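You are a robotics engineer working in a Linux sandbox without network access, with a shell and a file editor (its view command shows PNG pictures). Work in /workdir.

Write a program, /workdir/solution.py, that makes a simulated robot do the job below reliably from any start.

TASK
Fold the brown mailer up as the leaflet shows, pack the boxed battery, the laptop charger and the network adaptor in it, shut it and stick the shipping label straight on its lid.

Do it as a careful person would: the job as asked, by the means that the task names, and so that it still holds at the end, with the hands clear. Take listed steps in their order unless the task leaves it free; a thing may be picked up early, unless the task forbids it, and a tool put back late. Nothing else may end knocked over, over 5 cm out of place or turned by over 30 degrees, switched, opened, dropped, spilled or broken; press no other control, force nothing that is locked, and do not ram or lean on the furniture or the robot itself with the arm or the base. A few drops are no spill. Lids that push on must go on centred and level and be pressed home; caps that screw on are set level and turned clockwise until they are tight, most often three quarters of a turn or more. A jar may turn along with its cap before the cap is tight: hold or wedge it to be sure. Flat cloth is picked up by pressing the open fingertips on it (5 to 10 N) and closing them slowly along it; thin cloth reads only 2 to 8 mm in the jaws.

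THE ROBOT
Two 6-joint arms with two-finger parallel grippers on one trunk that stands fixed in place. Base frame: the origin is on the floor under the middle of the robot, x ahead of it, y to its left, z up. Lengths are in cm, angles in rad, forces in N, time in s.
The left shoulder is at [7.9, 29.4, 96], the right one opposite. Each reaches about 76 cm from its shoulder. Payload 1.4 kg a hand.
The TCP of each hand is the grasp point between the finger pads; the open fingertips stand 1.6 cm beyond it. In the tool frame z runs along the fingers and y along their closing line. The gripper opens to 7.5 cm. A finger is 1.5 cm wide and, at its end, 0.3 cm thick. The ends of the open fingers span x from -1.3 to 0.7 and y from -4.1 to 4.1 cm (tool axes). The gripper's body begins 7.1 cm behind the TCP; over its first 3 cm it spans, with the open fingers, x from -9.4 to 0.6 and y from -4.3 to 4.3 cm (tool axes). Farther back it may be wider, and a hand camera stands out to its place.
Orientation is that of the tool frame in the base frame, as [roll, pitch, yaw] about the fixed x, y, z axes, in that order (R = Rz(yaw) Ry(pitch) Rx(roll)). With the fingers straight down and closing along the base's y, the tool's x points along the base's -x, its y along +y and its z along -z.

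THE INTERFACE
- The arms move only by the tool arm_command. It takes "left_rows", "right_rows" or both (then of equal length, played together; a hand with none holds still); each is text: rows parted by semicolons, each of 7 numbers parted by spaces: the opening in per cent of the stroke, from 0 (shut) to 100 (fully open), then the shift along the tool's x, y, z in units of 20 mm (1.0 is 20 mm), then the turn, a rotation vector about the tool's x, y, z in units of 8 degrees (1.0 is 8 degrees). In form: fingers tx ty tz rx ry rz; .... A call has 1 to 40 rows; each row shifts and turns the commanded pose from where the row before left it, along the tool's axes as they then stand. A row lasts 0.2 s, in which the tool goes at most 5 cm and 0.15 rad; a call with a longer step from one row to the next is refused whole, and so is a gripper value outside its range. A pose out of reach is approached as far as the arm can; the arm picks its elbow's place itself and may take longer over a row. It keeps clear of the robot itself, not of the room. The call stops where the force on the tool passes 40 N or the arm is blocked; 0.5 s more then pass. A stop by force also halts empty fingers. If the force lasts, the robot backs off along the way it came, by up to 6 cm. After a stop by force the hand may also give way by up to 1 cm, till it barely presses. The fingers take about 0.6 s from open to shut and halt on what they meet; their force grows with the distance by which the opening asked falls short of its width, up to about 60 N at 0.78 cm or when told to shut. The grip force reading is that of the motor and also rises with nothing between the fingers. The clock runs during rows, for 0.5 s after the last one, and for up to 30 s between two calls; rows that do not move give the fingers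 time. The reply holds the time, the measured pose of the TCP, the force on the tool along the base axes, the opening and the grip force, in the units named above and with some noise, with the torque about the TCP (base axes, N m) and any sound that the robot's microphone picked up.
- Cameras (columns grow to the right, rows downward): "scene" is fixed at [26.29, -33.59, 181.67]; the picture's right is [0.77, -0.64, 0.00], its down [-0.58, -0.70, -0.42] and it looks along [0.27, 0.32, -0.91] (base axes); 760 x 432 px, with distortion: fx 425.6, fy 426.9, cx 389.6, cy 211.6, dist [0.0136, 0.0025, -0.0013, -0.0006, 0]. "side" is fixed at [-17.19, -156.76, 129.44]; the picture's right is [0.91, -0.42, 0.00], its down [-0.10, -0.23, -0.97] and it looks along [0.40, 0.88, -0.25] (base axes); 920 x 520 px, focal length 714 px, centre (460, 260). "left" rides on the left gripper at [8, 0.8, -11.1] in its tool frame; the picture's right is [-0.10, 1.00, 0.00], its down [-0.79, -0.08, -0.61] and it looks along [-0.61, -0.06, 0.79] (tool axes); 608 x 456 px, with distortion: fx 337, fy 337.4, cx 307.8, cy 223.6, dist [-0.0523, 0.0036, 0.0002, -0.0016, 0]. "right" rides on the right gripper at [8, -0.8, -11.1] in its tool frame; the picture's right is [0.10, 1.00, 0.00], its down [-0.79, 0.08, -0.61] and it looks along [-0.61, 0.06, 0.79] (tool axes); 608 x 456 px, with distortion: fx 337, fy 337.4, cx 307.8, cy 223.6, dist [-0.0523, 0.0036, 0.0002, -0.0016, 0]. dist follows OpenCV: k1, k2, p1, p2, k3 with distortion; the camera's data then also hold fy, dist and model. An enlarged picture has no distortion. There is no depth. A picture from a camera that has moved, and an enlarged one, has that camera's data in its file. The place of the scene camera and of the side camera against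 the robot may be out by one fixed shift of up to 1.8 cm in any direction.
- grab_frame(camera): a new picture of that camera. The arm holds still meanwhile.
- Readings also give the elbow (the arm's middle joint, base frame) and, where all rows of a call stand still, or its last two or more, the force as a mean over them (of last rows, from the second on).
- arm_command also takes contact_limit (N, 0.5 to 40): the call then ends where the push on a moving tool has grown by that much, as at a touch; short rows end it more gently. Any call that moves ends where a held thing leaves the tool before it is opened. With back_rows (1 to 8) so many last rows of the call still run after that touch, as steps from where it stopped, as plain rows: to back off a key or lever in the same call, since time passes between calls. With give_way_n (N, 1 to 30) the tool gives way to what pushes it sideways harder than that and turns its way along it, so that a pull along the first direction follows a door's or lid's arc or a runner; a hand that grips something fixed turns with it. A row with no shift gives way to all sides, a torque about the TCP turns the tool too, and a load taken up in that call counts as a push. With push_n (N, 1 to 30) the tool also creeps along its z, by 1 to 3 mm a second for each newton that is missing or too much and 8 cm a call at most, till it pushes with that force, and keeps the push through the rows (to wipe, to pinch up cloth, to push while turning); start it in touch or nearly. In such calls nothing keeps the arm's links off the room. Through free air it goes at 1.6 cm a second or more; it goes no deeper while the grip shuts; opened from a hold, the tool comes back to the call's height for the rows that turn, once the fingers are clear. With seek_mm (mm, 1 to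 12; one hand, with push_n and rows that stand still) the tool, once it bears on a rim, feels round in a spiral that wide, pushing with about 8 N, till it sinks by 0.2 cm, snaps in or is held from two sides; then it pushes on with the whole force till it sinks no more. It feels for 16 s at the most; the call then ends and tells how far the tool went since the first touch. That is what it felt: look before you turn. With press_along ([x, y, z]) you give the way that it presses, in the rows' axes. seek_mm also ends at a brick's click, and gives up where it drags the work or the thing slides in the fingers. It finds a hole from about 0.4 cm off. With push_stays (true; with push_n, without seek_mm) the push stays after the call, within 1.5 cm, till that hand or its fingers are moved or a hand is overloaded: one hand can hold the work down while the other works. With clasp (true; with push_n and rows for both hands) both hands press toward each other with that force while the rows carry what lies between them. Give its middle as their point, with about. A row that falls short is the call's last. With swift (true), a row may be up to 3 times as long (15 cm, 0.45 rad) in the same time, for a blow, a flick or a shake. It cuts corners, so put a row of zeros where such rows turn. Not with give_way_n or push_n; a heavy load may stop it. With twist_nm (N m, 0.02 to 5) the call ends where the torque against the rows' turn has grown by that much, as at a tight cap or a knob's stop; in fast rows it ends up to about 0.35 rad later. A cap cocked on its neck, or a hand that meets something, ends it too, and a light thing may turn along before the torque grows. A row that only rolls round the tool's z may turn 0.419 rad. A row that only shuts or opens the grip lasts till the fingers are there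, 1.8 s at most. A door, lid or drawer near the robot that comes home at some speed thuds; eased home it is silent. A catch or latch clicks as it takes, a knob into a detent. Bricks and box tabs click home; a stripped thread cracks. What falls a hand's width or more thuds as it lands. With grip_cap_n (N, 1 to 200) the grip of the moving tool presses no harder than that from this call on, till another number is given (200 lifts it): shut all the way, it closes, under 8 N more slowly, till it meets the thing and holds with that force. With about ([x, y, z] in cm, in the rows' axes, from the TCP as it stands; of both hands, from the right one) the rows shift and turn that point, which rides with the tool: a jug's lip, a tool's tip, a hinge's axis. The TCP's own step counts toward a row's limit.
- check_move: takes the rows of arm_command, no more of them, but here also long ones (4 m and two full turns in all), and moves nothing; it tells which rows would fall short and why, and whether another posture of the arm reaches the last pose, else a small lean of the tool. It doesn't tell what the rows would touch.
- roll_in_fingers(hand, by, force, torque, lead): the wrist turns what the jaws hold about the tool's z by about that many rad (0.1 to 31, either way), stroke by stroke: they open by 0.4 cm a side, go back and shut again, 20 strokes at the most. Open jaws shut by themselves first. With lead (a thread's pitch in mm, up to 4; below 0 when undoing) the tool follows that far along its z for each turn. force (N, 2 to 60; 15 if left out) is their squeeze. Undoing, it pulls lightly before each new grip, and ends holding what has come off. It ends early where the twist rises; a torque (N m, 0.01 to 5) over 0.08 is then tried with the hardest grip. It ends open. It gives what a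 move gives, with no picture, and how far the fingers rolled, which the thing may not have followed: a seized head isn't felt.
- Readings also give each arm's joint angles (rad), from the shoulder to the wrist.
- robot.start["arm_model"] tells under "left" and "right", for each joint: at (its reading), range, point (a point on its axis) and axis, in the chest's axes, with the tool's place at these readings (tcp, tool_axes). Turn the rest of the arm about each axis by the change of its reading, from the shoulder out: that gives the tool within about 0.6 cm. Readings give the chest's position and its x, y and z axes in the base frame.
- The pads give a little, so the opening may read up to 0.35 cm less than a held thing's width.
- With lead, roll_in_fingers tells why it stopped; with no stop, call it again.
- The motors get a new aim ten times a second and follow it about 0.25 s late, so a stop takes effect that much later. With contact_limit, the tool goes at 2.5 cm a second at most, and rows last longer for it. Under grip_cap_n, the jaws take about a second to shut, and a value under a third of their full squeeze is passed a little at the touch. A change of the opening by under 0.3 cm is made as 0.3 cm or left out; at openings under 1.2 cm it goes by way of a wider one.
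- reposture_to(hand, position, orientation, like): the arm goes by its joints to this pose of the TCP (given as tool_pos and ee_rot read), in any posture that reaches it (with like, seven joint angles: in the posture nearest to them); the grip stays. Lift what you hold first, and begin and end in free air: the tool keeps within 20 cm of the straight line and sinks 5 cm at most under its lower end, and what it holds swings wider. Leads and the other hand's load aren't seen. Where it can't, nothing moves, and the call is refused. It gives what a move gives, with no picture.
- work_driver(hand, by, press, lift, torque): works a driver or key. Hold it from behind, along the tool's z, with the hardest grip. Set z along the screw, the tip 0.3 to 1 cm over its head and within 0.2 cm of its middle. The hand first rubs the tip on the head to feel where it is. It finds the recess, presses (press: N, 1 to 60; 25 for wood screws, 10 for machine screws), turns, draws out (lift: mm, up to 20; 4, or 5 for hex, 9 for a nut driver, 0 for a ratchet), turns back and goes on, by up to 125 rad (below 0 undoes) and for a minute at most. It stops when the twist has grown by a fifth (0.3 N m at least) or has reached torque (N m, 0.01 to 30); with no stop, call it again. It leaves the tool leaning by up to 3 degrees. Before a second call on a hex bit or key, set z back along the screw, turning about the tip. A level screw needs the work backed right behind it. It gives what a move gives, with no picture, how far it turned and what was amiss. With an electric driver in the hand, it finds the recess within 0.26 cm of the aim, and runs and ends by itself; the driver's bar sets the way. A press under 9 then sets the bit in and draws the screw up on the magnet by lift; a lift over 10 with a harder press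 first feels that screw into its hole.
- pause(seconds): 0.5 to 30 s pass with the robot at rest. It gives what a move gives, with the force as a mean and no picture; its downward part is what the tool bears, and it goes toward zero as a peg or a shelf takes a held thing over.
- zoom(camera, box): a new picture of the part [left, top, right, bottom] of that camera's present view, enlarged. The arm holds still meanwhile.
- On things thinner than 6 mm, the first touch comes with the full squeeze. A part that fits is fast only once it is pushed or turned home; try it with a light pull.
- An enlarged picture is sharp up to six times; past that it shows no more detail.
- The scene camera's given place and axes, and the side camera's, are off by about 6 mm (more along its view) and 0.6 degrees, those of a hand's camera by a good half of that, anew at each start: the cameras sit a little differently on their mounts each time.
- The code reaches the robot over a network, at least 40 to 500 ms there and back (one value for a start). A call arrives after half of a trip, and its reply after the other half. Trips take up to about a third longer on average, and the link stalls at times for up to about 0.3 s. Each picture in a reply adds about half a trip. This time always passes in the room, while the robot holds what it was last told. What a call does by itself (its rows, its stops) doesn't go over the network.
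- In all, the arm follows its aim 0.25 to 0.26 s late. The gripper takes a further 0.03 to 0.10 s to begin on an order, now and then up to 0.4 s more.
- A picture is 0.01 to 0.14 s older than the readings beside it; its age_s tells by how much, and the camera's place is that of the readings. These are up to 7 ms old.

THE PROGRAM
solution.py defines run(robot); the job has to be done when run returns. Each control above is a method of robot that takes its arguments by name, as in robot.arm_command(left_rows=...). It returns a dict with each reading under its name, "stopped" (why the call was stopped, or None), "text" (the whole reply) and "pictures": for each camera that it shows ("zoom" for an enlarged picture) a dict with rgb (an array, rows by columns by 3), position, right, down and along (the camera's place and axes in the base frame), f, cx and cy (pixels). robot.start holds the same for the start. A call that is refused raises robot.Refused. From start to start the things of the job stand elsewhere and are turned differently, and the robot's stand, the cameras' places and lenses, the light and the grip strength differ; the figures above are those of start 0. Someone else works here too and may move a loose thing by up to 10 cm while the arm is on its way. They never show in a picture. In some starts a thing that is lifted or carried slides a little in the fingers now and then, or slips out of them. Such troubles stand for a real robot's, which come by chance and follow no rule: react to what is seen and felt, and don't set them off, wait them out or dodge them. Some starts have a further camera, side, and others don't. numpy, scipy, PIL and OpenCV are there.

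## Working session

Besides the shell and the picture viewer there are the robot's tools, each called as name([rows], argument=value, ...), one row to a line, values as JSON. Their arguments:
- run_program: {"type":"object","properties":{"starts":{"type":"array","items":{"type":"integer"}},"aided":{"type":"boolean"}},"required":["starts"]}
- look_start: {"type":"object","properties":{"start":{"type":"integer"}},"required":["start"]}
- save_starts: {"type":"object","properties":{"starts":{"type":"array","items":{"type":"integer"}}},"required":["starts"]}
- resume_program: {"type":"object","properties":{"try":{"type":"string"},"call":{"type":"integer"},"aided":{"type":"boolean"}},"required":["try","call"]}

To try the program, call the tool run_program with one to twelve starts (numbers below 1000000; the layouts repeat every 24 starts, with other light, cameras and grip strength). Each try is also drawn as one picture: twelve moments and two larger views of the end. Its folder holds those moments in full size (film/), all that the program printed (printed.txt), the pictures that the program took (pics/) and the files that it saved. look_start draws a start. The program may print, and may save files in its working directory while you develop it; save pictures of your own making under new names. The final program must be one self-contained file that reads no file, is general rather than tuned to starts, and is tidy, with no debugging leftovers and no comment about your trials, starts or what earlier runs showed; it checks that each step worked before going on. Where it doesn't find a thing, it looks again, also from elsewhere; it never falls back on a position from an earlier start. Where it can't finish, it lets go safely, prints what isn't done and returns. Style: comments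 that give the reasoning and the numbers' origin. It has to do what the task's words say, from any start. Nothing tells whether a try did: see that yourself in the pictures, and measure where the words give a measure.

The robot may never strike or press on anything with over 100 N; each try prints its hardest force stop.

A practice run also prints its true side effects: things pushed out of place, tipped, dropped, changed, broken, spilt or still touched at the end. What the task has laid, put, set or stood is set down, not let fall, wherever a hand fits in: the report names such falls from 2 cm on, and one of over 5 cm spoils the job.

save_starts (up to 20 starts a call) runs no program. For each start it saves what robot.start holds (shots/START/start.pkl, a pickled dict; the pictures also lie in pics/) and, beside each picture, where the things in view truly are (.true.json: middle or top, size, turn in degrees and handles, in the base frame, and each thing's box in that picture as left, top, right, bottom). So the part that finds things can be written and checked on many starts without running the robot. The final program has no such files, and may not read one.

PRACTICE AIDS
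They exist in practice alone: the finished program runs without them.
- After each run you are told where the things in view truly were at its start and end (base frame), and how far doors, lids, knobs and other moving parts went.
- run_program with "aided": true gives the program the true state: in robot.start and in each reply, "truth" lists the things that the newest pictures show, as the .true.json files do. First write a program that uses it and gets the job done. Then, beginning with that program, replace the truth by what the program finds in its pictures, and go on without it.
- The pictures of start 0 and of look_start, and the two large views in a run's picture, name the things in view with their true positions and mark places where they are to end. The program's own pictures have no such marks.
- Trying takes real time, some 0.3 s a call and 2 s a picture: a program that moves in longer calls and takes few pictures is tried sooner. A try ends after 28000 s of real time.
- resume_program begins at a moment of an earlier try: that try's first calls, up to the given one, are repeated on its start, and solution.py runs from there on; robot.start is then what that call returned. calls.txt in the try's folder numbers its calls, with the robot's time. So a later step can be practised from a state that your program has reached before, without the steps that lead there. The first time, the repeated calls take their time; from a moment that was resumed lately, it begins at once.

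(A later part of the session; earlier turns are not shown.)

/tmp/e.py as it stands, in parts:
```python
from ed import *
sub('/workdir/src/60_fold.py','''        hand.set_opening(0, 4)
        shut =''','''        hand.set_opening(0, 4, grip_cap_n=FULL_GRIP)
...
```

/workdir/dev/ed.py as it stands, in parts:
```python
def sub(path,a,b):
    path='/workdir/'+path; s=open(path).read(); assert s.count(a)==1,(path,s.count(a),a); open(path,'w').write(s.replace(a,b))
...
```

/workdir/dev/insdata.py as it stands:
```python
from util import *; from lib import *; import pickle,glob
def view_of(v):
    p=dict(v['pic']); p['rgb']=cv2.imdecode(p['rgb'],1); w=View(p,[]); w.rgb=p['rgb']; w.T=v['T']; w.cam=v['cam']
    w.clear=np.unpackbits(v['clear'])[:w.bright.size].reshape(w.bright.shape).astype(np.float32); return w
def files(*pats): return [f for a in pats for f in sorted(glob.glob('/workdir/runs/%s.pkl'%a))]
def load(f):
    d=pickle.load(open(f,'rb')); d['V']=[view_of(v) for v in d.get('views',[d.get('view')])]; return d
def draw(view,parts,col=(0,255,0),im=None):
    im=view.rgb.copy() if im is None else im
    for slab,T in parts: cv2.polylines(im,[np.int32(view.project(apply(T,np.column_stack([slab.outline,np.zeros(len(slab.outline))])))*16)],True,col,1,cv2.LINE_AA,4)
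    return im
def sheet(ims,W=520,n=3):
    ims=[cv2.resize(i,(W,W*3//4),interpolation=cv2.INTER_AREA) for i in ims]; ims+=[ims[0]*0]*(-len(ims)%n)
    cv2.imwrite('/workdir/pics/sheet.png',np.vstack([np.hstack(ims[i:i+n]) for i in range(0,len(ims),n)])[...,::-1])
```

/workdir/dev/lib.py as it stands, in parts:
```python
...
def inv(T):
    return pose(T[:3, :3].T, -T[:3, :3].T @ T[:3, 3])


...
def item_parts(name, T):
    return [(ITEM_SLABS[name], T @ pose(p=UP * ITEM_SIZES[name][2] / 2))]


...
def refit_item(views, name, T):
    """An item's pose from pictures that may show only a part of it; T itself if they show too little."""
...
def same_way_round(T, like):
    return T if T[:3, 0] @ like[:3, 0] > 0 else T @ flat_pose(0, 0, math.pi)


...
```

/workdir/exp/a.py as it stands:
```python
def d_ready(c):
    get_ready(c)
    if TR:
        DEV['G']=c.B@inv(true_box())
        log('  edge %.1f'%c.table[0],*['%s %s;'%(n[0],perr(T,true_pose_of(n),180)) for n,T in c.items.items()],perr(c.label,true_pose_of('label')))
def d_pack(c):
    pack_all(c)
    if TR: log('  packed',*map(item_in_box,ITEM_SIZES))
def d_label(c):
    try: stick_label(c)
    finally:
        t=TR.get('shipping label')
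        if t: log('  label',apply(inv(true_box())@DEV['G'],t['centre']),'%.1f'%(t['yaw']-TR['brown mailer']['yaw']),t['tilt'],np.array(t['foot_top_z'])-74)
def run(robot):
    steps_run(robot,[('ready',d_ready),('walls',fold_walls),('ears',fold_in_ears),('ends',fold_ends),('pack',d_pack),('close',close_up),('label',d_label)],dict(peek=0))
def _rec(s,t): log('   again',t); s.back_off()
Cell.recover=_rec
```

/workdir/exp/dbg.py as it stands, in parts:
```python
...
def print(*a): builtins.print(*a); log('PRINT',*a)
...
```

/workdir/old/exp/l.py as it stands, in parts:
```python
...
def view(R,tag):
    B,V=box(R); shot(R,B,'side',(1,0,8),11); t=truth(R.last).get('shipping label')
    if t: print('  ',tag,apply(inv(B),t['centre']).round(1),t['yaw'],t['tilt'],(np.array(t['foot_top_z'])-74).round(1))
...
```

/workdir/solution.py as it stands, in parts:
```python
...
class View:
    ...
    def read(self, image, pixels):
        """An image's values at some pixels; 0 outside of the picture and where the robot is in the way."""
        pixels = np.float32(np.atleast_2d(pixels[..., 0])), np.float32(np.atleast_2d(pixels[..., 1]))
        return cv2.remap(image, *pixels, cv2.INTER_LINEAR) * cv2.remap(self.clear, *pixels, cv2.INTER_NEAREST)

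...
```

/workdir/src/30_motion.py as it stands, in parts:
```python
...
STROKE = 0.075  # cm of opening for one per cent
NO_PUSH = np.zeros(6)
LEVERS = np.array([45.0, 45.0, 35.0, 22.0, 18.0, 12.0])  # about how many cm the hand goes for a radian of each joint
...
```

```bash
cd /workdir; sed -i "s#/workdir/src#src#g" /tmp/e.py; cat >> /tmp/e.py <<'E'
sub('src/30_motion.py','''NO_PUSH = ''','''FULL_GRIP = 200  # lifts a cap on the grip force, which otherwise stays from one grip to the next
NO_PUSH = ''')
E
cd dev; PYTHONPATH=. python3 /tmp/e.py; cd ..; diff -r old/src_ctx25a src | grep -c '^[<>]'; python3 build.py exp/dbg.py exp/trk.py exp/a.py; cat > /tmp/m3.py <<'E'
from insdata import *
for f in files('17*/load_*','154*/load_*'):
    d=load(f); name,N,T,V=d['name'],d['N'],same_way_round(d['T'],d['N']),d['V']
    a,b=refit_item(V,name,N),find_load(V,name,N)
    if not np.allclose(a,b): print(f,name,(inv(T)@a)[:3,3].round(1),(inv(T)@b)[:3,3].round(1))
for f in files('1[5-7]*/pick_*'):
    d=load(f); name,N,view=d['name'],d['N'],d['V'][0]
    seen=refit_item([view],name,N); x=view.area(item_parts(name, seen), (view.maps["thing"] < -0.5) & (view.bright > 70))
    if x>4.2: print(f,name,round(float(x),1))
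E
dev/py /tmp/m3.py; cat src/70_close.py
```

```text
45
/workdir/runs/172_start105/load_0544.pkl battery [ 7.2 -0.2  0. ] [ 0.2 -0.1  0.1]
/workdir/runs/153_start41/pick_0082.pkl charger 14.0
/workdir/runs/153_start42/pick_0579.pkl charger 5.3
/workdir/runs/154_start63/pick_0430.pkl battery 34.1
/workdir/runs/172_start100/pick_0346.pkl charger 24.7
/workdir/runs/172_start105/pick_0532.pkl battery 9.5
/workdir/runs/172_start96/pick_0067.pkl battery 62.0
/workdir/runs/172_start97/pick_0302.pkl adaptor 13.0


# ---------------------------------------------------------------------------
# Leaflet steps 6 to 9: tuck flap and wings are bent, and the lid is shut with
# the wings inside the end walls and the flap inside the front wall
# ---------------------------------------------------------------------------
FLAP_OVER = Fold("flap", "flap", (4, 27.2, -0.6), {0: (0, 36, -12), 90: (8, 46, -15)}, 22, {**UPRIGHT, "lid": 20})


def lean_lid(hand, angle):
    hand.move([(on_lid(a), -8 * UP) for a in np.linspace(hand.cell.angles["lid"], angle, 5)[1:]], 6)
    hand.cell.angles["lid"] = angle


def fold_flap(cell, hand):
    lean_lid(hand.other, 20)
    first = cell.angles["flap"] - 15
    hand.go(shifted(FLAP_OVER.pose(first), UP * 4), 0, margin=1.5)
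    hand.move([FLAP_OVER.pose(first)], 10)
    FLAP_OVER.lead(hand, first, 135, ((0, 45, 90, 140), (0.2, 0.75, 1, 1.3)))
    cell.arms.wait(3)
    say(hand, "apex")
    hand.move(FLAP_OVER.sweep((135, 1), (60, 0)), 10)
    cell.angles["flap"] = 77
    hand.draw_off((3, -3, 2))


def wing_fold(lid):
    return Fold("right wing", "right wing", (14.2, 16.6, -0.6), {0: (-68, 35, -30)}, 11, {**UPRIGHT, "lid": lid})


def fold_wing(cell, hand):
    fold, first = wing_fold(cell.angles["lid"]), min(cell.angles[hand.own("wing")] - 20, 40)
    hand.go(shifted(fold.pose(first), X * 4), 0, margin=1.5)
    hand.move([fold.pose(first)], 10)
    hand.move(fold.sweep((first, 0), (first + 40, 0.5), (90, 1), (125, 1.5)), 7)
    cell.arms.wait(2)
    say(hand, "apex")
    hand.move(fold.sweep((125, 1), (55, 0)), 10)
    cell.angles[hand.own("wing")] = 70
    hand.leave(X * 5)


def bend_flap_and_wing(cell, hand):
    pinch(hand.other, "lid")
    # Bent forward, the lid will stand about upright by itself.
    lean_lid(hand.other, 30)
    if cell.angles["flap"] < 60:
        fold_flap(cell, hand)
    lean_lid(hand.other, 0)
    if cell.angles[hand.own("wing")] < 55:
        fold_wing(cell, hand)
    cell.go_home(hand.side)


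def bend_second_wing(cell, hand):
    pinch(hand.other)
    fold_wing(cell, hand)


def astride_wing(lid, wing, effort=0.0, gap=0.0):
    """One finger on the outside of the wing and one on the back of the lid."""
    frames = panel_frames({**UPRIGHT, "lid": lid, "right wing": wing})
    p, q = apply(frames["right wing"], (13.82, 17.9, -0.2)), apply(frames["lid"], (6.8, 20, -0.3 - gap))
    across, along = unit(q - p), axes(-60, 20, 0)[:, 2]
    along = unit(along - across * (along @ across))
    x = np.cross(across, along)
    push = frames["right wing"][:3, 2] * 2.3 * effort + frames["lid"][:3, 2] * np.interp(lid, (0, 30), (0, 1))
    return tool((p + q) / 2, frame(along, x * np.sign(x[2]))), push, min(100, np.linalg.norm(q - p) / STROKE)


def astride_flap(lid, front, behind, push):
    """One finger at a point in front of the flap's crease, the other on the lid, some way behind that crease."""
    back = on_panel("lid", (0, 21.68 - behind, -0.2), {**UPRIGHT, "lid": lid})
    d = back - front
    return (tool((front + back) / 2, rot(X * math.atan2(d[2], d[1])) @ axes(-45, 0, 90)), push,
            min(100, np.linalg.norm(d) / STROKE))


def on_flap(lid, flap, beyond):
    return on_panel("flap", (0, 21.68 + beyond, -0.2), {**UPRIGHT, "lid": lid, "flap": flap})


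def lid_push(lid, force):
    return panel_frames({**UPRIGHT, "lid": lid})["lid"][:3, 2] * force


# The fingers squeeze the flap in far enough to pass the front wall, then the front one slides off it.
TUCK_START = [astride_flap(lid, on_flap(lid, flap, beyond), behind, (0, -1, -1.5))
              for lid, flap, beyond, behind in ((36, 90, 4.9, 3.6), (36, 105, 4.9, 4), (38, 118, 4.8, 4.2))]
TUCK_HOME = [astride_flap(lid, np.array(front), 4.2, lid_push(lid, force)) for lid, front, force in (
    (48, on_flap(48, 118, 4.6), 3), (58, on_flap(58, 116, 3.8), 4), (66, on_flap(66, 111, 3), 5),
    (76, (0, -5.1, 8.6), 6), (84, (0, -5.4, 8.8), 7), (90, (0, -5.5, 9), 9))]
OVER_FLAP = one_finger(on_panel("lid", (0, 18.48, -0.2), {**UPRIGHT, "lid": 30}),
                       rot(X * rad(-15)) @ axes(-45, 0, 90), 100, Y)


def guide_wings(cell):
    """Both hands hold the wings in and bring the lid forward until they are between the end walls."""
    hands, lid = {s: Hand(cell, s) for s in SIDES}, cell.angles["lid"]

    def both(waypoints, speed):
        cell.arms.move_both(lambda s: [hands[s].placed(w) for w in waypoints], speed)

    near, _, opening = astride_wing(lid, 80, 0, 0.8)
    for hand in hands.values():
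        hand.go(shifted(near, (8, 0, 2.4)), opening)
    both([shifted(near, (1.5, 0, 0.45))], 10)
    both([astride_wing(lid, 82, 0.5, 0.6), astride_wing(lid, 98, 1, 0.3)], 4)
    both([astride_wing(a, 98, 1) for a in np.linspace(lid, 36, 4)[1:]], 4)


def leave_wing(hand):
    hand.move([hand.aim], opening=100)
    hand.draw_off(hand.aim[:3, 2] * -8)


def shut_lid(cell, hand, count):
    lid = cell.angles["lid"]
    if lid > 62:
        # The flap is in already, and friction holds the lid short of home.
        hand.press(tool(on_panel("lid", (0, 19.5, -0.2), {**UPRIGHT, "lid": lid}), (-15, 10, 45)), 12)
        hand.move([(tool((0, -2.4, 7.4), (-15, 10, 45)), -(12 + 4 * count) * UP)], 3)
    else:
        if lid < 36:
            guide_wings(cell)
            leave_wing(hand)
            hand.move([shifted(OVER_FLAP, (9, 0, 6))])
        else:
            hand.go(shifted(OVER_FLAP, (9, 0, 6)), 100)
        hand.move([shifted(OVER_FLAP, (3, 0, 4)), OVER_FLAP])
        hand.move(TUCK_START, 4)
        if lid < 36:
            leave_wing(hand.other)
        hand.move(TUCK_HOME, 4)
    cell.arms.wait(3)
    say(hand, "home")
    cell.angles.update({"lid": 91, "flap": 90, "left wing": 90, "right wing": 90})
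    hand.leave(UP * 8)


def close_up(cell):
    hand = Hand(cell, "right")
    held = on_lid(cell.angles["lid"])
    both = [shifted(wing_fold(0).pose(-20), X * 4), shifted(astride_wing(36, 98)[0], X * 6),
            shifted(astride_wing(-5, 80)[0], (8, 0, 2.4))]
    left = [shifted(held, WAY_OFF["lid"]), held, on_lid(30)]
    right = [FLAP_OVER.pose(0), FLAP_OVER.pose(135), TUCK_HOME[-1][0], on_front_wall(88)]
    make_room(cell, [("left", T) for T in left + both] + [("right", T) for T in right + both], "left")
    fold_until(cell, "bend the tuck flap", {"flap": 60, "right wing": 55}, [], lambda _: bend_flap_and_wing(cell, hand))
    fold_until(cell, "bend the left wing", {"left wing": 55}, ["lid"], lambda _: bend_second_wing(cell, hand.other))
    unpinch(cell)
    until(cell, "shut the lid", lambda: cell.angles["lid"] > 85, lambda n: shut_lid(cell, hand, n),
          lambda: inspect(cell, ["lid", "flap", "left wing", "right wing"]), 4)
```

```bash
cd /workdir; python3 build.py; python3 dev/names.py; wc solution.py; python3 -c "import ast;ast.parse(open('solution.py').read())"; grep -nE "say\(|audit|note\(|open\(|pickle|truth" solution.py | head; awk 'length>130' solution.py | wc -l; cp solution.py old/solution_173.py
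```

```text
unused []
long lines 0 lines 2783
  2783  17671 135508 solution.py
645:    def note(self, reply):
650:        self.note(self.robot.pause(seconds=seconds))
657:            self.note(self.robot.reposture_to(hand=side, position=T[:3, 3].tolist(),
701:        self.note(self.robot.arm_command(**{s + "_rows": ";".join(r) for s, r in rows.items()}, **options))
0
```

run_program(starts=[126,127,131,132,133,136,137,138,139,141,142,143], aided=false)

```text
start 126: the program ran to its end; ended at 1715 s after 763 calls; force stops 0; side effects: none; picture: runs/173_start126/film.png
truly, at the start (base frame, cm): brown mailer middle [43.8, 8.6, 74.1], turned -87.0 degrees; boxed battery middle [59.6, 38.1, 74.8], turned -166.0 degrees; brown mailer inside top [44.2, 8.6, 74.3], turned -87.0 degrees; laptop charger middle [43.3, 39.9, 75.1], turned 39.0 degrees; network adaptor middle [48.9, -24.1, 74.8], turned 16.0 degrees; shipping label middle [63.5, -37.6, 81.5], turned -79.0 degrees; brown mailer left front ear middle [34.9, 20.4, 74.1], turned to -0.0 degrees (shut 90.0, open 0.0); brown mailer front wall middle [35.3, 8.2, 74.1], turned to -0.0 degrees (shut 90.0, open 0.0); brown mailer left outer wall middle [43.2, 22.6, 74.1], turned to -0.0 degrees (shut 90.0, open 0.0); brown mailer left wall top middle [43.0, 26.6, 74.1], turned to 0.0 degrees (shut 90.0, open 0.0); brown mailer left inner wall middle [42.8, 30.5, 74.1], turned to 0.0 degrees (shut 90.0, open 0.0); brown mailer right front ear middle [35.9, -3.9, 74.1], turned to -0.0 degrees (shut 90.0, open 0.0); brown mailer left back ear middle [51.6, 21.1, 74.1], turned to 0.0 degrees (shut 90.0, open 0.0); brown mailer back wall middle [52.3, 9.0, 74.1], turned to -0.0 degrees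 (shut 90.0, open 0.0); brown mailer right outer wall middle [44.4, -5.4, 74.1], turned to -0.0 degrees (shut 90.0, open 0.0); brown mailer right wall top middle [44.6, -9.4, 74.1], turned to 0.0 degrees (shut 90.0, open 0.0)
truly, at the end (base frame, cm): brown mailer middle [43.2, -0.1, 74.1], turned -91.0 degrees; boxed battery middle [43.3, 0.1, 75.1], turned 90.0 degrees; brown mailer inside top [43.6, -0.1, 74.3], turned -91.0 degrees; laptop charger middle [42.9, 2.8, 77.1], turned -90.0 degrees; network adaptor middle [43.3, -5.5, 76.8], turned 0.0 degrees; shipping label middle [43.1, -1.9, 81.4], turned -89.0 degrees; brown mailer left wall top middle [43.3, 9.9, 81.4], turned to 92.0 degrees (shut 90.0, open 0.0); brown mailer right wall top middle [43.1, -10.2, 81.5], turned to 89.3 degrees (shut 90.0, open 0.0); brown mailer left front ear middle [40.5, 9.9, 77.7], turned to 89.4 degrees (shut 90.0, open 0.0); brown mailer right front ear middle [40.3, -10.1, 77.7], turned to 89.5 degrees (shut 90.0, open 0.0); brown mailer left outer wall middle [43.3, 10.2, 77.8], turned to 89.6 degrees (shut 90.0, open 0.0); brown mailer right outer wall middle [43.1, -10.5, 77.8], turned to 89.6 degrees (shut 90.0, open 0.0); brown mailer left inner wall middle [43.3, 9.5, 77.9], turned to 87.4 degrees (shut 90.0, open 0.0); brown mailer left lid wing middle [43.6, 9.1, 78.6], turned to 89.2 degrees (shut 90.0, open 0.0); brown mailer right inner wall middle [43.1, -9.8, 77.9], turned to 90.1 degrees (shut 90.0, open 0.0); brown mailer right lid wing middle [43.3, -9.4, 78.6], turned to 89.2 degrees (shut 90.0, open 0.0)
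truly, parts that move: brown mailer left front ear turns from 90 (shut) to 0 (open) degrees: -0 at the start, -8.2 to 156.5 on the way, 89.4 at the end; brown mailer front wall turns from 90 (shut) to 0 (open) degrees: -0 at the start, -0.2 to 140.5 on the way, 89.3 at the end; brown mailer left outer wall turns from 90 (shut) to 0 (open) degrees: -0 at the start, -0 to 90.3 on the way, 89.6 at the end; brown mailer left wall top turns from 90 (shut) to 0 (open) degrees: 0 at the start, 0 to 96.2 on the way, 92 at the end; brown mailer left inner wall turns from 90 (shut) to 0 (open) degrees: 0 at the start, 0 to 110.2 on the way, 87.4 at the end; brown mailer right front ear turns from 90 (shut) to 0 (open) degrees: -0 at the start, -8.2 to 158.6 on the way, 89.5 at the end; brown mailer left back ear turns from 90 (shut) to 0 (open) degrees: 0 at the start, -27.7 to 163.7 on the way, 90 at the end; brown mailer back wall turns from 90 (shut) to 0 (open) degrees: -0 at the start, -0 to 148.2 on the way, 91 at the end
Done: find the things.
Done: fold up the front and back walls.
Done: fold in the ears.
Done: fold and lock the end walls.
Done: pack the three items.
Still to do: shut the lid.
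Done: shut the mailer.
Done: stick on the label.

start 127: the program ran to its end; ended at 1776 s after 746 calls; force stops 0; side effects: none; picture: runs/173_start127/film.png
truly, at the start (base frame, cm): brown mailer middle [47.3, 6.5, 74.1], turned -113.0 degrees; boxed battery middle [64.9, 27.2, 74.8], turned -83.0 degrees; brown mailer inside top [47.6, 6.3, 74.3], turned -113.0 degrees; laptop charger middle [47.2, 35.9, 75.1], turned 17.0 degrees; network adaptor middle [57.1, -28.1, 74.8], turned -5.0 degrees; shipping label middle [67.7, -26.7, 81.5], turned -126.0 degrees; brown mailer front wall middle [39.4, 9.8, 74.1], turned to -0.0 degrees (shut 90.0, open 0.0); brown mailer left front ear middle [44.3, 20.9, 74.1], turned to -0.0 degrees (shut 90.0, open 0.0); brown mailer left outer wall middle [52.7, 19.4, 74.1], turned to -0.0 degrees (shut 90.0, open 0.0); brown mailer right front ear middle [34.8, -1.4, 74.1], turned to -0.0 degrees (shut 90.0, open 0.0); brown mailer left wall top middle [54.3, 23.0, 74.1], turned to 0.0 degrees (shut 90.0, open 0.0); brown mailer left inner wall middle [55.8, 26.6, 74.1], turned to 0.0 degrees (shut 90.0, open 0.0); brown mailer right inner wall middle [38.7, -13.7, 74.1], turned to 0.0 degrees (shut 90.0, open 0.0); brown mailer right wall top middle [40.2, -10.1, 74.1], turned to 0.0 degrees (shut 90.0, open 0.0); brown mailer back wall middle [55.1, 3.1, 74.1], turned to -0.0 degrees (shut 90.0, open 0.0); brown mailer left back ear middle [59.7, 14.4, 74.1], turned to 0.0 degrees (shut 90.0, open 0.0)
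truly, at the end (base frame, cm): brown mailer middle [41.9, 1.9, 74.1], turned -91.0 degrees; boxed battery middle [42.0, 1.7, 75.1], turned 89.0 degrees; brown mailer inside top [42.3, 1.9, 74.3], turned -91.0 degrees; laptop charger middle [42.0, 4.3, 77.1], turned -91.0 degrees; network adaptor middle [41.2, -3.9, 76.8], turned 0.0 degrees; shipping label middle [41.2, 0.2, 81.4], turned -90.0 degrees; brown mailer left wall top middle [42.1, 11.9, 81.4], turned to 91.1 degrees (shut 90.0, open 0.0); brown mailer left front ear middle [39.3, 11.9, 77.7], turned to 89.4 degrees (shut 90.0, open 0.0); brown mailer left outer wall middle [42.1, 12.2, 77.8], turned to 89.6 degrees (shut 90.0, open 0.0); brown mailer left inner wall middle [42.1, 11.5, 77.9], turned to 88.3 degrees (shut 90.0, open 0.0); brown mailer left lid wing middle [42.3, 11.1, 78.6], turned to 89.2 degrees (shut 90.0, open 0.0); brown mailer right wall top middle [41.8, -8.1, 81.4], turned to 90.4 degrees (shut 90.0, open 0.0); brown mailer left back ear middle [44.7, 11.9, 77.6], turned to 89.4 degrees (shut 90.0, open 0.0); brown mailer right front ear middle [39.0, -8.1, 77.7], turned to 89.4 degrees (shut 90.0, open 0.0); brown mailer right outer wall middle [41.8, -8.5, 77.8], turned to 89.6 degrees (shut 90.0, open 0.0); brown mailer right inner wall middle [41.8, -7.8, 77.9], turned to 89.0 degrees (shut 90.0, open 0.0)
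truly, parts that move: brown mailer front wall turns from 90 (shut) to 0 (open) degrees: -0 at the start, -0.3 to 140.6 on the way, 89.3 at the end; brown mailer left front ear turns from 90 (shut) to 0 (open) degrees: -0 at the start, -8.6 to 162.3 on the way, 89.4 at the end; brown mailer left outer wall turns from 90 (shut) to 0 (open) degrees: -0 at the start, -0 to 90.4 on the way, 89.6 at the end; brown mailer right front ear turns from 90 (shut) to 0 (open) degrees: -0 at the start, -8.6 to 156.1 on the way, 89.4 at the end; brown mailer left wall top turns from 90 (shut) to 0 (open) degrees: 0 at the start, 0 to 91.6 on the way, 91.1 at the end; brown mailer left inner wall turns from 90 (shut) to 0 (open) degrees: 0 at the start, 0 to 110.9 on the way, 88.3 at the end; brown mailer right inner wall turns from 90 (shut) to 0 (open) degrees: 0 at the start, 0 to 110.7 on the way, 89 at the end; brown mailer right wall top turns from 90 (shut) to 0 (open) degrees: 0 at the start, -0.4 to 90.7 on the way, 90.4 at the end
Done: find the things.
Done: fold up the front and back walls.
Done: fold in the ears.
Setback: the adaptor has been moved.
Done: fold and lock the end walls.
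Still to do: pack the battery.
Still to do: pack the battery.
Still to do: pack the battery.
Done: pack the three items.
Done: shut the mailer.
Done: stick on the label.

start 131: the program ran to its end; ended at 240 s after 124 calls; force stops 0; side effects: none; picture: runs/173_start131/film.png
truly, at the start (base frame, cm): brown mailer middle [40.3, -12.5, 74.1], turned 32.0 degrees; boxed battery middle [54.7, 27.2, 74.8], turned 155.0 degrees; brown mailer inside top [40.1, -12.2, 74.3], turned 32.0 degrees; laptop charger middle [30.5, 31.7, 75.1], turned -147.0 degrees; network adaptor middle [26.5, -31.5, 74.8], turned 41.0 degrees; shipping label middle [43.4, -39.2, 81.5], turned -81.0 degrees; brown mailer left outer wall middle [28.4, -19.9, 74.1], turned to -0.0 degrees (shut 90.0, open 0.0); brown mailer left front ear middle [34.4, -26.0, 74.1], turned to -0.0 degrees (shut 90.0, open 0.0); brown mailer front wall middle [44.8, -19.7, 74.1], turned to -0.0 degrees (shut 90.0, open 0.0); brown mailer left wall top middle [25.0, -22.0, 74.1], turned to -0.0 degrees (shut 90.0, open 0.0); brown mailer left back ear middle [25.6, -11.8, 74.1], turned to 0.0 degrees (shut 90.0, open 0.0); brown mailer back wall middle [35.8, -5.2, 74.1], turned to -0.0 degrees (shut 90.0, open 0.0); brown mailer left inner wall middle [21.7, -24.0, 74.1], turned to -0.0 degrees (shut 90.0, open 0.0); brown mailer tuck flap middle [27.1, 8.7, 74.1], turned to -0.0 degrees (shut 90.0, open 0.0); brown mailer lid middle [31.4, 1.9, 74.1], turned to -0.0 degrees (shut 90.0, open 0.0); brown mailer left lid wing middle [21.3, -4.5, 74.1], turned to 0.0 degrees (shut 90.0, open 0.0)
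truly, at the end (base frame, cm): brown mailer middle [39.2, 16.3, 75.5], turned 26.0 degrees; boxed battery middle [54.7, 27.2, 74.8], turned 155.0 degrees; brown mailer inside top [39.0, 16.6, 75.6], turned 26.0 degrees; laptop charger middle [30.5, 31.7, 75.1], turned -147.0 degrees; network adaptor middle [26.5, -31.5, 74.8], turned 41.0 degrees; shipping label middle [43.4, -39.2, 81.5], turned -81.0 degrees; brown mailer tuck flap middle [28.2, 38.6, 77.2], turned to 0.1 degrees (shut 90.0, open 0.0); brown mailer lid middle [31.7, 31.5, 76.7], turned to -1.5 degrees (shut 90.0, open 0.0); brown mailer left lid wing middle [21.1, 26.1, 76.3], turned to 0.7 degrees (shut 90.0, open 0.0); brown mailer right lid wing middle [42.4, 36.6, 76.8], turned to -8.0 degrees (shut 90.0, open 0.0); brown mailer back wall middle [35.4, 24.0, 76.2], turned to -0.6 degrees (shut 90.0, open 0.0); brown mailer left back ear middle [24.6, 18.5, 75.7], turned to -1.4 degrees (shut 90.0, open 0.0); label feeder middle [47.8, -38.4, 77.7], turned -81.0 degrees; brown mailer right back ear middle [46.4, 29.2, 76.3], turned to -8.2 degrees (shut 90.0, open 0.0); brown mailer left outer wall middle [26.6, 10.2, 74.9], turned to -0.5 degrees (shut 90.0, open 0.0); brown mailer right outer wall middle [51.8, 22.5, 76.0], turned to 0.4 degrees (shut 90.0, open 0.0)
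truly, parts that move: brown mailer left outer wall turns from 90 (shut) to 0 (open) degrees: -0 at the start, -0.5 to -0 on the way, -0.5 at the end; brown mailer left front ear turns from 90 (shut) to 0 (open) degrees: -0 at the start, -0 to 2 on the way, 1.3 at the end; brown mailer front wall turns from 90 (shut) to 0 (open) degrees: -0 at the start, -0 to -0 on the way, -0 at the end; brown mailer left wall top turns from 90 (shut) to 0 (open) degrees: -0 at the start, -0 to 0.4 on the way, 0.3 at the end; brown mailer left back ear turns from 90 (shut) to 0 (open) degrees: 0 at the start, -1.4 to 0 on the way, -1.4 at the end; brown mailer back wall turns from 90 (shut) to 0 (open) degrees: -0 at the start, -0.6 to 2.1 on the way, -0.6 at the end; brown mailer left inner wall turns from 90 (shut) to 0 (open) degrees: -0 at the start, -0 to 0.2 on the way, 0.2 at the end; brown mailer tuck flap turns from 90 (shut) to 0 (open) degrees: -0 at the start, -0 to 0.8 on the way, 0.1 at the end
Done: find the things.
Setback: a row fell short.
Stopped: the charger is nowhere to be seen. Not done: fold up the front and back walls; fold in the ears; fold and lock the end walls; pack the three items; shut the mailer; stick on the label.

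start 132: the program ran to its end; ended at 1885 s after 768 calls; force stops 0; side effects: none; picture: runs/173_start132/film.png
truly, at the start (base frame, cm): brown mailer middle [52.2, 8.5, 74.1], turned 109.0 degrees; boxed battery middle [66.7, 27.1, 74.8], turned -3.0 degrees; brown mailer inside top [51.8, 8.4, 74.3], turned 109.0 degrees; laptop charger middle [49.6, 35.5, 75.1], turned 153.0 degrees; network adaptor middle [38.6, -50.2, 74.8], turned 136.0 degrees; shipping label middle [66.3, -35.6, 81.5], turned -115.0 degrees; brown mailer right lid wing middle [32.4, 14.2, 74.1], turned to 0.0 degrees (shut 90.0, open 0.0); brown mailer right back ear middle [40.3, 17.2, 74.1], turned to 0.0 degrees (shut 90.0, open 0.0); brown mailer lid middle [36.2, 2.9, 74.1], turned to -0.0 degrees (shut 90.0, open 0.0); brown mailer tuck flap middle [28.7, 0.3, 74.1], turned to -0.0 degrees (shut 90.0, open 0.0); brown mailer back wall middle [44.1, 5.7, 74.1], turned to -0.0 degrees (shut 90.0, open 0.0); brown mailer right outer wall middle [47.6, 21.7, 74.1], turned to -0.0 degrees (shut 90.0, open 0.0); brown mailer right wall top middle [46.3, 25.5, 74.1], turned to 0.0 degrees (shut 90.0, open 0.0); brown mailer right inner wall middle [45.0, 29.2, 74.1], turned to 0.0 degrees (shut 90.0, open 0.0); brown mailer left lid wing middle [40.3, -8.2, 74.1], turned to 0.0 degrees (shut 90.0, open 0.0); brown mailer left back ear middle [48.3, -5.7, 74.1], turned to 0.0 degrees (shut 90.0, open 0.0)
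truly, at the end (base frame, cm): brown mailer middle [38.3, 0.4, 74.1], turned -89.0 degrees; boxed battery middle [38.7, 0.7, 75.1], turned -89.0 degrees; brown mailer inside top [38.7, 0.4, 74.3], turned -89.0 degrees; network adaptor middle [38.2, -5.1, 76.8], turned -178.0 degrees; shipping label middle [38.2, -1.1, 81.4], turned -88.0 degrees; brown mailer left wall top middle [38.2, 10.5, 81.4], turned to 90.8 degrees (shut 90.0, open 0.0); brown mailer right wall top middle [38.4, -9.6, 81.4], turned to 91.0 degrees (shut 90.0, open 0.0); brown mailer left front ear middle [35.4, 10.4, 77.7], turned to 89.4 degrees (shut 90.0, open 0.0); brown mailer left outer wall middle [38.2, 10.8, 77.8], turned to 89.6 degrees (shut 90.0, open 0.0); brown mailer left lid wing middle [38.5, 9.7, 78.6], turned to 89.2 degrees (shut 90.0, open 0.0); brown mailer left inner wall middle [38.2, 10.1, 77.9], turned to 88.6 degrees (shut 90.0, open 0.0); brown mailer right front ear middle [35.7, -9.6, 77.7], turned to 89.4 degrees (shut 90.0, open 0.0); brown mailer right outer wall middle [38.5, -9.9, 77.8], turned to 89.6 degrees (shut 90.0, open 0.0); brown mailer left back ear middle [40.9, 10.5, 77.6], turned to 89.4 degrees (shut 90.0, open 0.0); brown mailer right inner wall middle [38.4, -9.2, 77.9], turned to 88.4 degrees (shut 90.0, open 0.0); brown mailer right lid wing middle [38.7, -8.8, 78.6], turned to 89.2 degrees (shut 90.0, open 0.0)
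truly, parts that move: brown mailer right lid wing turns from 90 (shut) to 0 (open) degrees: 0 at the start, -1.5 to 124 on the way, 89.2 at the end; brown mailer right back ear turns from 90 (shut) to 0 (open) degrees: 0 at the start, -32.2 to 163.1 on the way, 89.4 at the end; brown mailer lid turns from 90 (shut) to 0 (open) degrees: -0 at the start, -41.7 to 91.5 on the way, 91.5 at the end; brown mailer tuck flap turns from 90 (shut) to 0 (open) degrees: -0 at the start, -4.9 to 141.6 on the way, 88.2 at the end; brown mailer back wall turns from 90 (shut) to 0 (open) degrees: -0 at the start, -0 to 149.8 on the way, 91 at the end; brown mailer right outer wall turns from 90 (shut) to 0 (open) degrees: -0 at the start, -0 to 90.3 on the way, 89.6 at the end; brown mailer right wall top turns from 90 (shut) to 0 (open) degrees: 0 at the start, 0 to 92.6 on the way, 91 at the end; brown mailer right inner wall turns from 90 (shut) to 0 (open) degrees: 0 at the start, -0.1 to 111 on the way, 88.4 at the end
Done: find the things.
Done: fold up the front and back walls.
Done: fold in the ears.
Done: fold and lock the end walls.
Done: pack the three items.
Done: shut the mailer.
Done: stick on the label.

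start 133: the program ran to its end; ended at 1717 s after 791 calls; force stops 0; side effects: none; picture: runs/173_start133/film.png
truly, at the start (base frame, cm): brown mailer middle [37.6, -9.6, 74.1], turned -78.0 degrees; boxed battery middle [50.0, 28.3, 74.8], turned 94.0 degrees; brown mailer inside top [38.0, -9.5, 74.3], turned -78.0 degrees; laptop charger middle [40.3, 39.9, 75.1], turned -1.0 degrees; network adaptor middle [54.9, -28.8, 74.8], turned 130.0 degrees; shipping label middle [54.6, -45.1, 81.5], turned -94.0 degrees; brown mailer left wall top middle [33.9, 8.0, 74.1], turned to 0.0 degrees (shut 90.0, open 0.0); brown mailer left inner wall middle [33.1, 11.8, 74.1], turned to 0.0 degrees (shut 90.0, open 0.0); brown mailer left outer wall middle [34.7, 4.1, 74.1], turned to -0.0 degrees (shut 90.0, open 0.0); brown mailer left front ear middle [26.8, 0.6, 74.1], turned to -0.0 degrees (shut 90.0, open 0.0); brown mailer left back ear middle [43.3, 4.0, 74.1], turned to 0.0 degrees (shut 90.0, open 0.0); brown mailer left lid wing middle [51.6, 5.5, 74.1], turned to 0.0 degrees (shut 90.0, open 0.0); brown mailer front wall middle [29.2, -11.4, 74.1], turned to -0.0 degrees (shut 90.0, open 0.0); brown mailer back wall middle [45.9, -7.9, 74.1], turned to -0.0 degrees (shut 90.0, open 0.0); brown mailer lid middle [54.1, -6.1, 74.1], turned to -0.0 degrees (shut 90.0, open 0.0); brown mailer right inner wall middle [42.1, -31.0, 74.1], turned to 0.0 degrees (shut 90.0, open 0.0)
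truly, at the end (base frame, cm): brown mailer middle [36.9, 2.2, 74.1], turned -90.0 degrees; boxed battery middle [36.8, 1.9, 75.1], turned -90.0 degrees; brown mailer inside top [37.3, 2.2, 74.3], turned -90.0 degrees; laptop charger middle [37.1, 4.9, 77.1], turned -91.0 degrees; network adaptor middle [37.1, -3.3, 76.8], turned -180.0 degrees; shipping label middle [36.6, 0.8, 81.4], turned -88.0 degrees; brown mailer left wall top middle [36.8, 12.2, 81.4], turned to 93.3 degrees (shut 90.0, open 0.0); brown mailer left front ear middle [34.1, 12.2, 77.7], turned to 89.4 degrees (shut 90.0, open 0.0); brown mailer left outer wall middle [36.8, 12.6, 77.8], turned to 89.6 degrees (shut 90.0, open 0.0); brown mailer left lid wing middle [37.1, 11.5, 78.6], turned to 89.2 degrees (shut 90.0, open 0.0); brown mailer left inner wall middle [36.8, 11.9, 77.9], turned to 86.1 degrees (shut 90.0, open 0.0); brown mailer left back ear middle [39.5, 12.2, 77.6], turned to 89.4 degrees (shut 90.0, open 0.0); brown mailer right wall top middle [36.9, -7.8, 81.5], turned to 80.8 degrees (shut 90.0, open 0.0); brown mailer right front ear middle [34.1, -7.8, 77.7], turned to 89.4 degrees (shut 90.0, open 0.0); brown mailer right outer wall middle [36.9, -8.1, 77.8], turned to 89.7 degrees (shut 90.0, open 0.0); brown mailer right inner wall middle [36.9, -7.4, 78.0], turned to 98.6 degrees (shut 90.0, open 0.0)
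truly, parts that move: brown mailer left wall top turns from 90 (shut) to 0 (open) degrees: 0 at the start, -0.4 to 93.9 on the way, 93.3 at the end; brown mailer left inner wall turns from 90 (shut) to 0 (open) degrees: 0 at the start, 0 to 110.6 on the way, 86.1 at the end; brown mailer left outer wall turns from 90 (shut) to 0 (open) degrees: -0 at the start, -0.1 to 90.3 on the way, 89.6 at the end; brown mailer left front ear turns from 90 (shut) to 0 (open) degrees: -0 at the start, -7.3 to 151.7 on the way, 89.4 at the end; brown mailer left back ear turns from 90 (shut) to 0 (open) degrees: 0 at the start, -29.1 to 157.1 on the way, 89.4 at the end; brown mailer left lid wing turns from 90 (shut) to 0 (open) degrees: 0 at the start, -0.8 to 132.9 on the way, 89.2 at the end; brown mailer front wall turns from 90 (shut) to 0 (open) degrees: -0 at the start, -0 to 140 on the way, 89.3 at the end; brown mailer back wall turns from 90 (shut) to 0 (open) degrees: -0 at the start, -0 to 148.9 on the way, 91 at the end
Done: find the things.
Done: fold up the front and back walls.
Done: fold in the ears.
Done: fold and lock the end walls.
Done: pack the three items.
Done: shut the mailer.
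Done: stick on the label.

start 136: the program ran to its end; ended at 1880 s after 792 calls; force stops 0; side effects: none; picture: runs/173_start136/film.png
truly, at the start (base frame, cm): brown mailer middle [39.0, -3.7, 74.1], turned -78.0 degrees; boxed battery middle [58.6, 26.4, 74.8], turned 80.0 degrees; brown mailer inside top [39.4, -3.6, 74.3], turned -78.0 degrees; laptop charger middle [44.9, 33.5, 75.1], turned 121.0 degrees; network adaptor middle [53.8, -23.3, 74.8], turned -92.0 degrees; shipping label middle [43.2, -46.2, 81.5], turned -65.0 degrees; brown mailer left wall top middle [35.3, 13.9, 74.1], turned to 0.0 degrees (shut 90.0, open 0.0); brown mailer left inner wall middle [34.5, 17.7, 74.1], turned to 0.0 degrees (shut 90.0, open 0.0); brown mailer left outer wall middle [36.2, 10.0, 74.1], turned to -0.0 degrees (shut 90.0, open 0.0); brown mailer left front ear middle [28.3, 6.5, 74.1], turned to -0.0 degrees (shut 90.0, open 0.0); brown mailer left back ear middle [44.8, 9.9, 74.1], turned to 0.0 degrees (shut 90.0, open 0.0); brown mailer right front ear middle [33.3, -17.3, 74.1], turned to -0.0 degrees (shut 90.0, open 0.0); brown mailer front wall middle [30.7, -5.4, 74.1], turned to -0.0 degrees (shut 90.0, open 0.0); brown mailer right outer wall middle [41.9, -17.4, 74.1], turned to -0.0 degrees (shut 90.0, open 0.0); brown mailer right wall top middle [42.7, -21.3, 74.1], turned to 0.0 degrees (shut 90.0, open 0.0); brown mailer right inner wall middle [43.5, -25.1, 74.1], turned to 0.0 degrees (shut 90.0, open 0.0)
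truly, at the end (base frame, cm): brown mailer middle [44.4, -2.4, 74.1], turned -74.0 degrees; boxed battery middle [44.6, -2.2, 75.1], turned -75.0 degrees; brown mailer inside top [44.8, -2.3, 74.3], turned -74.0 degrees; laptop charger middle [44.0, -0.1, 77.1], turned -75.0 degrees; network adaptor middle [46.2, -8.1, 76.8], turned 18.0 degrees; shipping label middle [44.3, -4.0, 81.4], turned -75.0 degrees; label feeder middle [47.3, -44.3, 77.7], turned -65.0 degrees; brown mailer right front ear middle [44.4, -12.8, 77.7], turned to 89.4 degrees (shut 90.0, open 0.0); brown mailer right wall top middle [47.1, -12.0, 81.5], turned to 89.2 degrees (shut 90.0, open 0.0); brown mailer left wall top middle [41.7, 7.3, 81.5], turned to 89.5 degrees (shut 90.0, open 0.0); brown mailer right outer wall middle [47.2, -12.3, 77.8], turned to 89.6 degrees (shut 90.0, open 0.0); brown mailer right inner wall middle [47.0, -11.7, 77.9], turned to 90.3 degrees (shut 90.0, open 0.0); brown mailer right lid wing middle [47.2, -11.2, 78.6], turned to 89.2 degrees (shut 90.0, open 0.0); brown mailer left front ear middle [39.0, 6.5, 77.7], turned to 89.4 degrees (shut 90.0, open 0.0); brown mailer left outer wall middle [41.6, 7.6, 77.8], turned to 89.6 degrees (shut 90.0, open 0.0); brown mailer left inner wall middle [41.8, 6.9, 77.9], turned to 89.9 degrees (shut 90.0, open 0.0)
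truly, parts that move: brown mailer left wall top turns from 90 (shut) to 0 (open) degrees: 0 at the start, -0.4 to 90 on the way, 89.5 at the end; brown mailer left inner wall turns from 90 (shut) to 0 (open) degrees: 0 at the start, 0 to 111 on the way, 89.9 at the end; brown mailer left outer wall turns from 90 (shut) to 0 (open) degrees: -0 at the start, -0.1 to 90.3 on the way, 89.6 at the end; brown mailer left front ear turns from 90 (shut) to 0 (open) degrees: -0 at the start, -5.8 to 150.3 on the way, 89.4 at the end; brown mailer left back ear turns from 90 (shut) to 0 (open) degrees: 0 at the start, -28.3 to 143.7 on the way, 89.4 at the end; brown mailer right front ear turns from 90 (shut) to 0 (open) degrees: -0 at the start, -5.8 to 153.8 on the way, 89.4 at the end; brown mailer front wall turns from 90 (shut) to 0 (open) degrees: -0 at the start, -0 to 138.9 on the way, 89.3 at the end; brown mailer right outer wall turns from 90 (shut) to 0 (open) degrees: -0 at the start, -0 to 90.3 on the way, 89.6 at the end
Done: find the things.
Done: fold up the front and back walls.
Done: fold in the ears.
Done: fold and lock the end walls.
Done: pack the three items.
Done: shut the mailer.
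Done: stick on the label.

start 137: the program ran to its end; ended at 2338 s after 1054 calls; force stops 1, the hardest at 40 N; side effects: none; picture: runs/173_start137/film.png
truly, at the start (base frame, cm): brown mailer middle [46.3, 11.0, 74.1], turned -131.0 degrees; boxed battery middle [56.3, 42.3, 74.8], turned -80.0 degrees; brown mailer inside top [46.6, 10.7, 74.3], turned -131.0 degrees; laptop charger middle [40.1, 38.3, 75.1], turned 157.0 degrees; network adaptor middle [35.0, -16.1, 74.8], turned -124.0 degrees; shipping label middle [44.5, -29.2, 81.5], turned -65.0 degrees; brown mailer right inner wall middle [32.0, -5.5, 74.1], turned to 0.0 degrees (shut 90.0, open 0.0); brown mailer right wall top middle [34.5, -2.6, 74.1], turned to 0.0 degrees (shut 90.0, open 0.0); brown mailer right outer wall middle [37.1, 0.4, 74.1], turned to -0.0 degrees (shut 90.0, open 0.0); brown mailer right back ear middle [44.7, -3.7, 74.1], turned to 0.0 degrees (shut 90.0, open 0.0); brown mailer front wall middle [39.9, 16.6, 74.1], turned to -0.0 degrees (shut 90.0, open 0.0); brown mailer right front ear middle [32.0, 7.3, 74.1], turned to -0.0 degrees (shut 90.0, open 0.0); brown mailer left front ear middle [48.0, 25.6, 74.1], turned to -0.0 degrees (shut 90.0, open 0.0); brown mailer right lid wing middle [51.2, -9.0, 74.1], turned to 0.0 degrees (shut 90.0, open 0.0); label feeder middle [48.6, -27.3, 77.7], turned -65.0 degrees; brown mailer left outer wall middle [55.5, 21.5, 74.1], turned to -0.0 degrees (shut 90.0, open 0.0)
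truly, at the end (base frame, cm): brown mailer middle [39.6, 1.6, 74.1], turned -87.0 degrees; boxed battery middle [39.6, 1.7, 75.1], turned 94.0 degrees; brown mailer inside top [40.0, 1.6, 74.3], turned -87.0 degrees; laptop charger middle [39.6, 4.2, 77.1], turned 93.0 degrees; network adaptor middle [40.6, -3.2, 76.8], turned 4.0 degrees; shipping label middle [39.1, 0.2, 81.4], turned -86.0 degrees; label feeder middle [48.6, -27.3, 77.7], turned -65.0 degrees; brown mailer left wall top middle [39.0, 11.6, 81.5], turned to 90.1 degrees (shut 90.0, open 0.0); brown mailer left front ear middle [36.3, 11.4, 77.7], turned to 89.4 degrees (shut 90.0, open 0.0); brown mailer left outer wall middle [39.0, 11.9, 77.8], turned to 89.6 degrees (shut 90.0, open 0.0); brown mailer right wall top middle [40.1, -8.5, 81.5], turned to 89.2 degrees (shut 90.0, open 0.0); brown mailer left inner wall middle [39.1, 11.2, 77.9], turned to 89.4 degrees (shut 90.0, open 0.0); brown mailer left lid wing middle [39.3, 10.8, 78.6], turned to 89.2 degrees (shut 90.0, open 0.0); brown mailer right front ear middle [37.3, -8.6, 77.7], turned to 89.4 degrees (shut 90.0, open 0.0); brown mailer left back ear middle [41.7, 11.7, 77.6], turned to 89.4 degrees (shut 90.0, open 0.0); brown mailer right outer wall middle [40.1, -8.8, 77.8], turned to 89.6 degrees (shut 90.0, open 0.0)
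truly, parts that move: brown mailer right inner wall turns from 90 (shut) to 0 (open) degrees: 0 at the start, -0.4 to 111.6 on the way, 90.3 at the end; brown mailer right wall top turns from 90 (shut) to 0 (open) degrees: 0 at the start, -0.6 to 91.2 on the way, 89.2 at the end; brown mailer right outer wall turns from 90 (shut) to 0 (open) degrees: -0 at the start, -0 to 90.3 on the way, 89.6 at the end; brown mailer right back ear turns from 90 (shut) to 0 (open) degrees: 0 at the start, -29.6 to 168.3 on the way, 89.4 at the end; brown mailer front wall turns from 90 (shut) to 0 (open) degrees: -0 at the start, -0 to 140.6 on the way, 89.3 at the end; brown mailer right front ear turns from 90 (shut) to 0 (open) degrees: -0 at the start, -8.3 to 152.7 on the way, 89.4 at the end; brown mailer left front ear turns from 90 (shut) to 0 (open) degrees: -0 at the start, -8.3 to 148.9 on the way, 89.4 at the end; brown mailer right lid wing turns from 90 (shut) to 0 (open) degrees: 0 at the start, -0.5 to 124.6 on the way, 89.2 at the end
Done: find the things.
Setback: stopped in row 3 (left hand): the force on the tool passed its limit at 40 N (the readings are from after the stop); the commanded pose is now the measured one.
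Done: fold up the front and back walls.
Done: fold in the ears.
Done: fold and lock the end walls.
Setback: the charger is not between the fingers.
Still to do: pack the charger.
Setback: the charger is not between the fingers.
Still to do: pack the charger.
Setback: the charger is not between the fingers.
Still to do: pack the charger.
Setback: the charger is not between the fingers.
Still to do: pack the charger.
Done: pack the three items.
Done: shut the mailer.
Done: stick on the label.

start 138: the program ran to its end; ended at 1984 s after 819 calls; force stops 0; side effects: none; picture: runs/173_start138/film.png
truly, at the start (base frame, cm): brown mailer middle [46.4, -21.0, 74.1], turned -16.0 degrees; boxed battery middle [40.9, 26.0, 74.8], turned -12.0 degrees; brown mailer inside top [46.5, -20.6, 74.3], turned -16.0 degrees; laptop charger middle [30.1, 11.0, 75.1], turned 158.0 degrees; network adaptor middle [27.8, -36.9, 74.8], turned 95.0 degrees; shipping label middle [35.1, -38.5, 81.5], turned -115.0 degrees; brown mailer left front ear middle [32.5, -25.8, 74.1], turned to -0.0 degrees (shut 90.0, open 0.0); label feeder middle [39.2, -40.4, 77.7], turned -115.0 degrees; brown mailer front wall middle [44.1, -29.2, 74.1], turned to -0.0 degrees (shut 90.0, open 0.0); brown mailer left outer wall middle [33.0, -17.2, 74.1], turned to -0.0 degrees (shut 90.0, open 0.0); brown mailer left lid wing middle [39.6, -1.6, 74.1], turned to 0.0 degrees (shut 90.0, open 0.0); brown mailer left wall top middle [29.1, -16.1, 74.1], turned to 0.0 degrees (shut 90.0, open 0.0); brown mailer left back ear middle [37.0, -9.6, 74.1], turned to 0.0 degrees (shut 90.0, open 0.0); brown mailer left inner wall middle [25.4, -15.0, 74.1], turned to 0.0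 degrees (shut 90.0, open 0.0); brown mailer back wall middle [48.8, -12.7, 74.1], turned to -0.0 degrees (shut 90.0, open 0.0); brown mailer right front ear middle [55.9, -32.3, 74.1], turned to -0.0 degrees (shut 90.0, open 0.0)
truly, at the end (base frame, cm): brown mailer middle [37.0, 0.5, 74.1], turned -88.0 degrees; boxed battery middle [37.7, 0.3, 75.1], turned -88.0 degrees; brown mailer inside top [37.4, 0.5, 74.3], turned -88.0 degrees; laptop charger middle [37.3, 3.4, 77.1], turned -89.0 degrees; network adaptor middle [34.8, -4.4, 77.1], turned -178.0 degrees; shipping label middle [37.2, -1.2, 81.4], turned -88.0 degrees; label feeder middle [39.2, -40.4, 77.7], turned -115.0 degrees; brown mailer left wall top middle [36.7, 10.5, 81.5], turned to 89.6 degrees (shut 90.0, open 0.0); brown mailer right wall top middle [37.3, -9.5, 81.5], turned to 90.1 degrees (shut 90.0, open 0.0); brown mailer left front ear middle [34.0, 10.4, 77.7], turned to 89.5 degrees (shut 90.0, open 0.0); brown mailer left outer wall middle [36.7, 10.9, 77.8], turned to 89.6 degrees (shut 90.0, open 0.0); brown mailer left inner wall middle [36.7, 10.1, 77.9], turned to 89.9 degrees (shut 90.0, open 0.0); brown mailer left lid wing middle [37.0, 9.8, 78.6], turned to 89.2 degrees (shut 90.0, open 0.0); brown mailer right front ear middle [34.5, -9.6, 77.7], turned to 89.4 degrees (shut 90.0, open 0.0); brown mailer left back ear middle [39.4, 10.6, 77.6], turned to 89.4 degrees (shut 90.0, open 0.0); brown mailer right outer wall middle [37.3, -9.8, 77.8], turned to 89.6 degrees (shut 90.0, open 0.0)
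truly, parts that move: brown mailer left front ear turns from 90 (shut) to 0 (open) degrees: -0 at the start, -7.9 to 156.5 on the way, 89.5 at the end; brown mailer front wall turns from 90 (shut) to 0 (open) degrees: -0 at the start, -0 to 140.4 on the way, 89.3 at the end; brown mailer left outer wall turns from 90 (shut) to 0 (open) degrees: -0 at the start, -0.1 to 90.3 on the way, 89.6 at the end; brown mailer left lid wing turns from 90 (shut) to 0 (open) degrees: 0 at the start, -0.9 to 125.3 on the way, 89.2 at the end; brown mailer left wall top turns from 90 (shut) to 0 (open) degrees: 0 at the start, -0.4 to 98.1 on the way, 89.6 at the end; brown mailer left back ear turns from 90 (shut) to 0 (open) degrees: 0 at the start, -30.2 to 161.2 on the way, 89.4 at the end; brown mailer left inner wall turns from 90 (shut) to 0 (open) degrees: 0 at the start, 0 to 110.2 on the way, 89.9 at the end; brown mailer back wall turns from 90 (shut) to 0 (open) degrees: -0 at the start, -0.1 to 149.1 on the way, 91 at the end
Done: find the things.
Done: fold up the front and back walls.
Done: fold in the ears.
Done: fold and lock the end walls.
Still to do: pack the adaptor.
Done: pack the three items.
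Done: shut the mailer.
Done: stick on the label.

start 139: the program ran to its end; ended at 2073 s after 799 calls; force stops 0; side effects: none; picture: runs/173_start139/film.png
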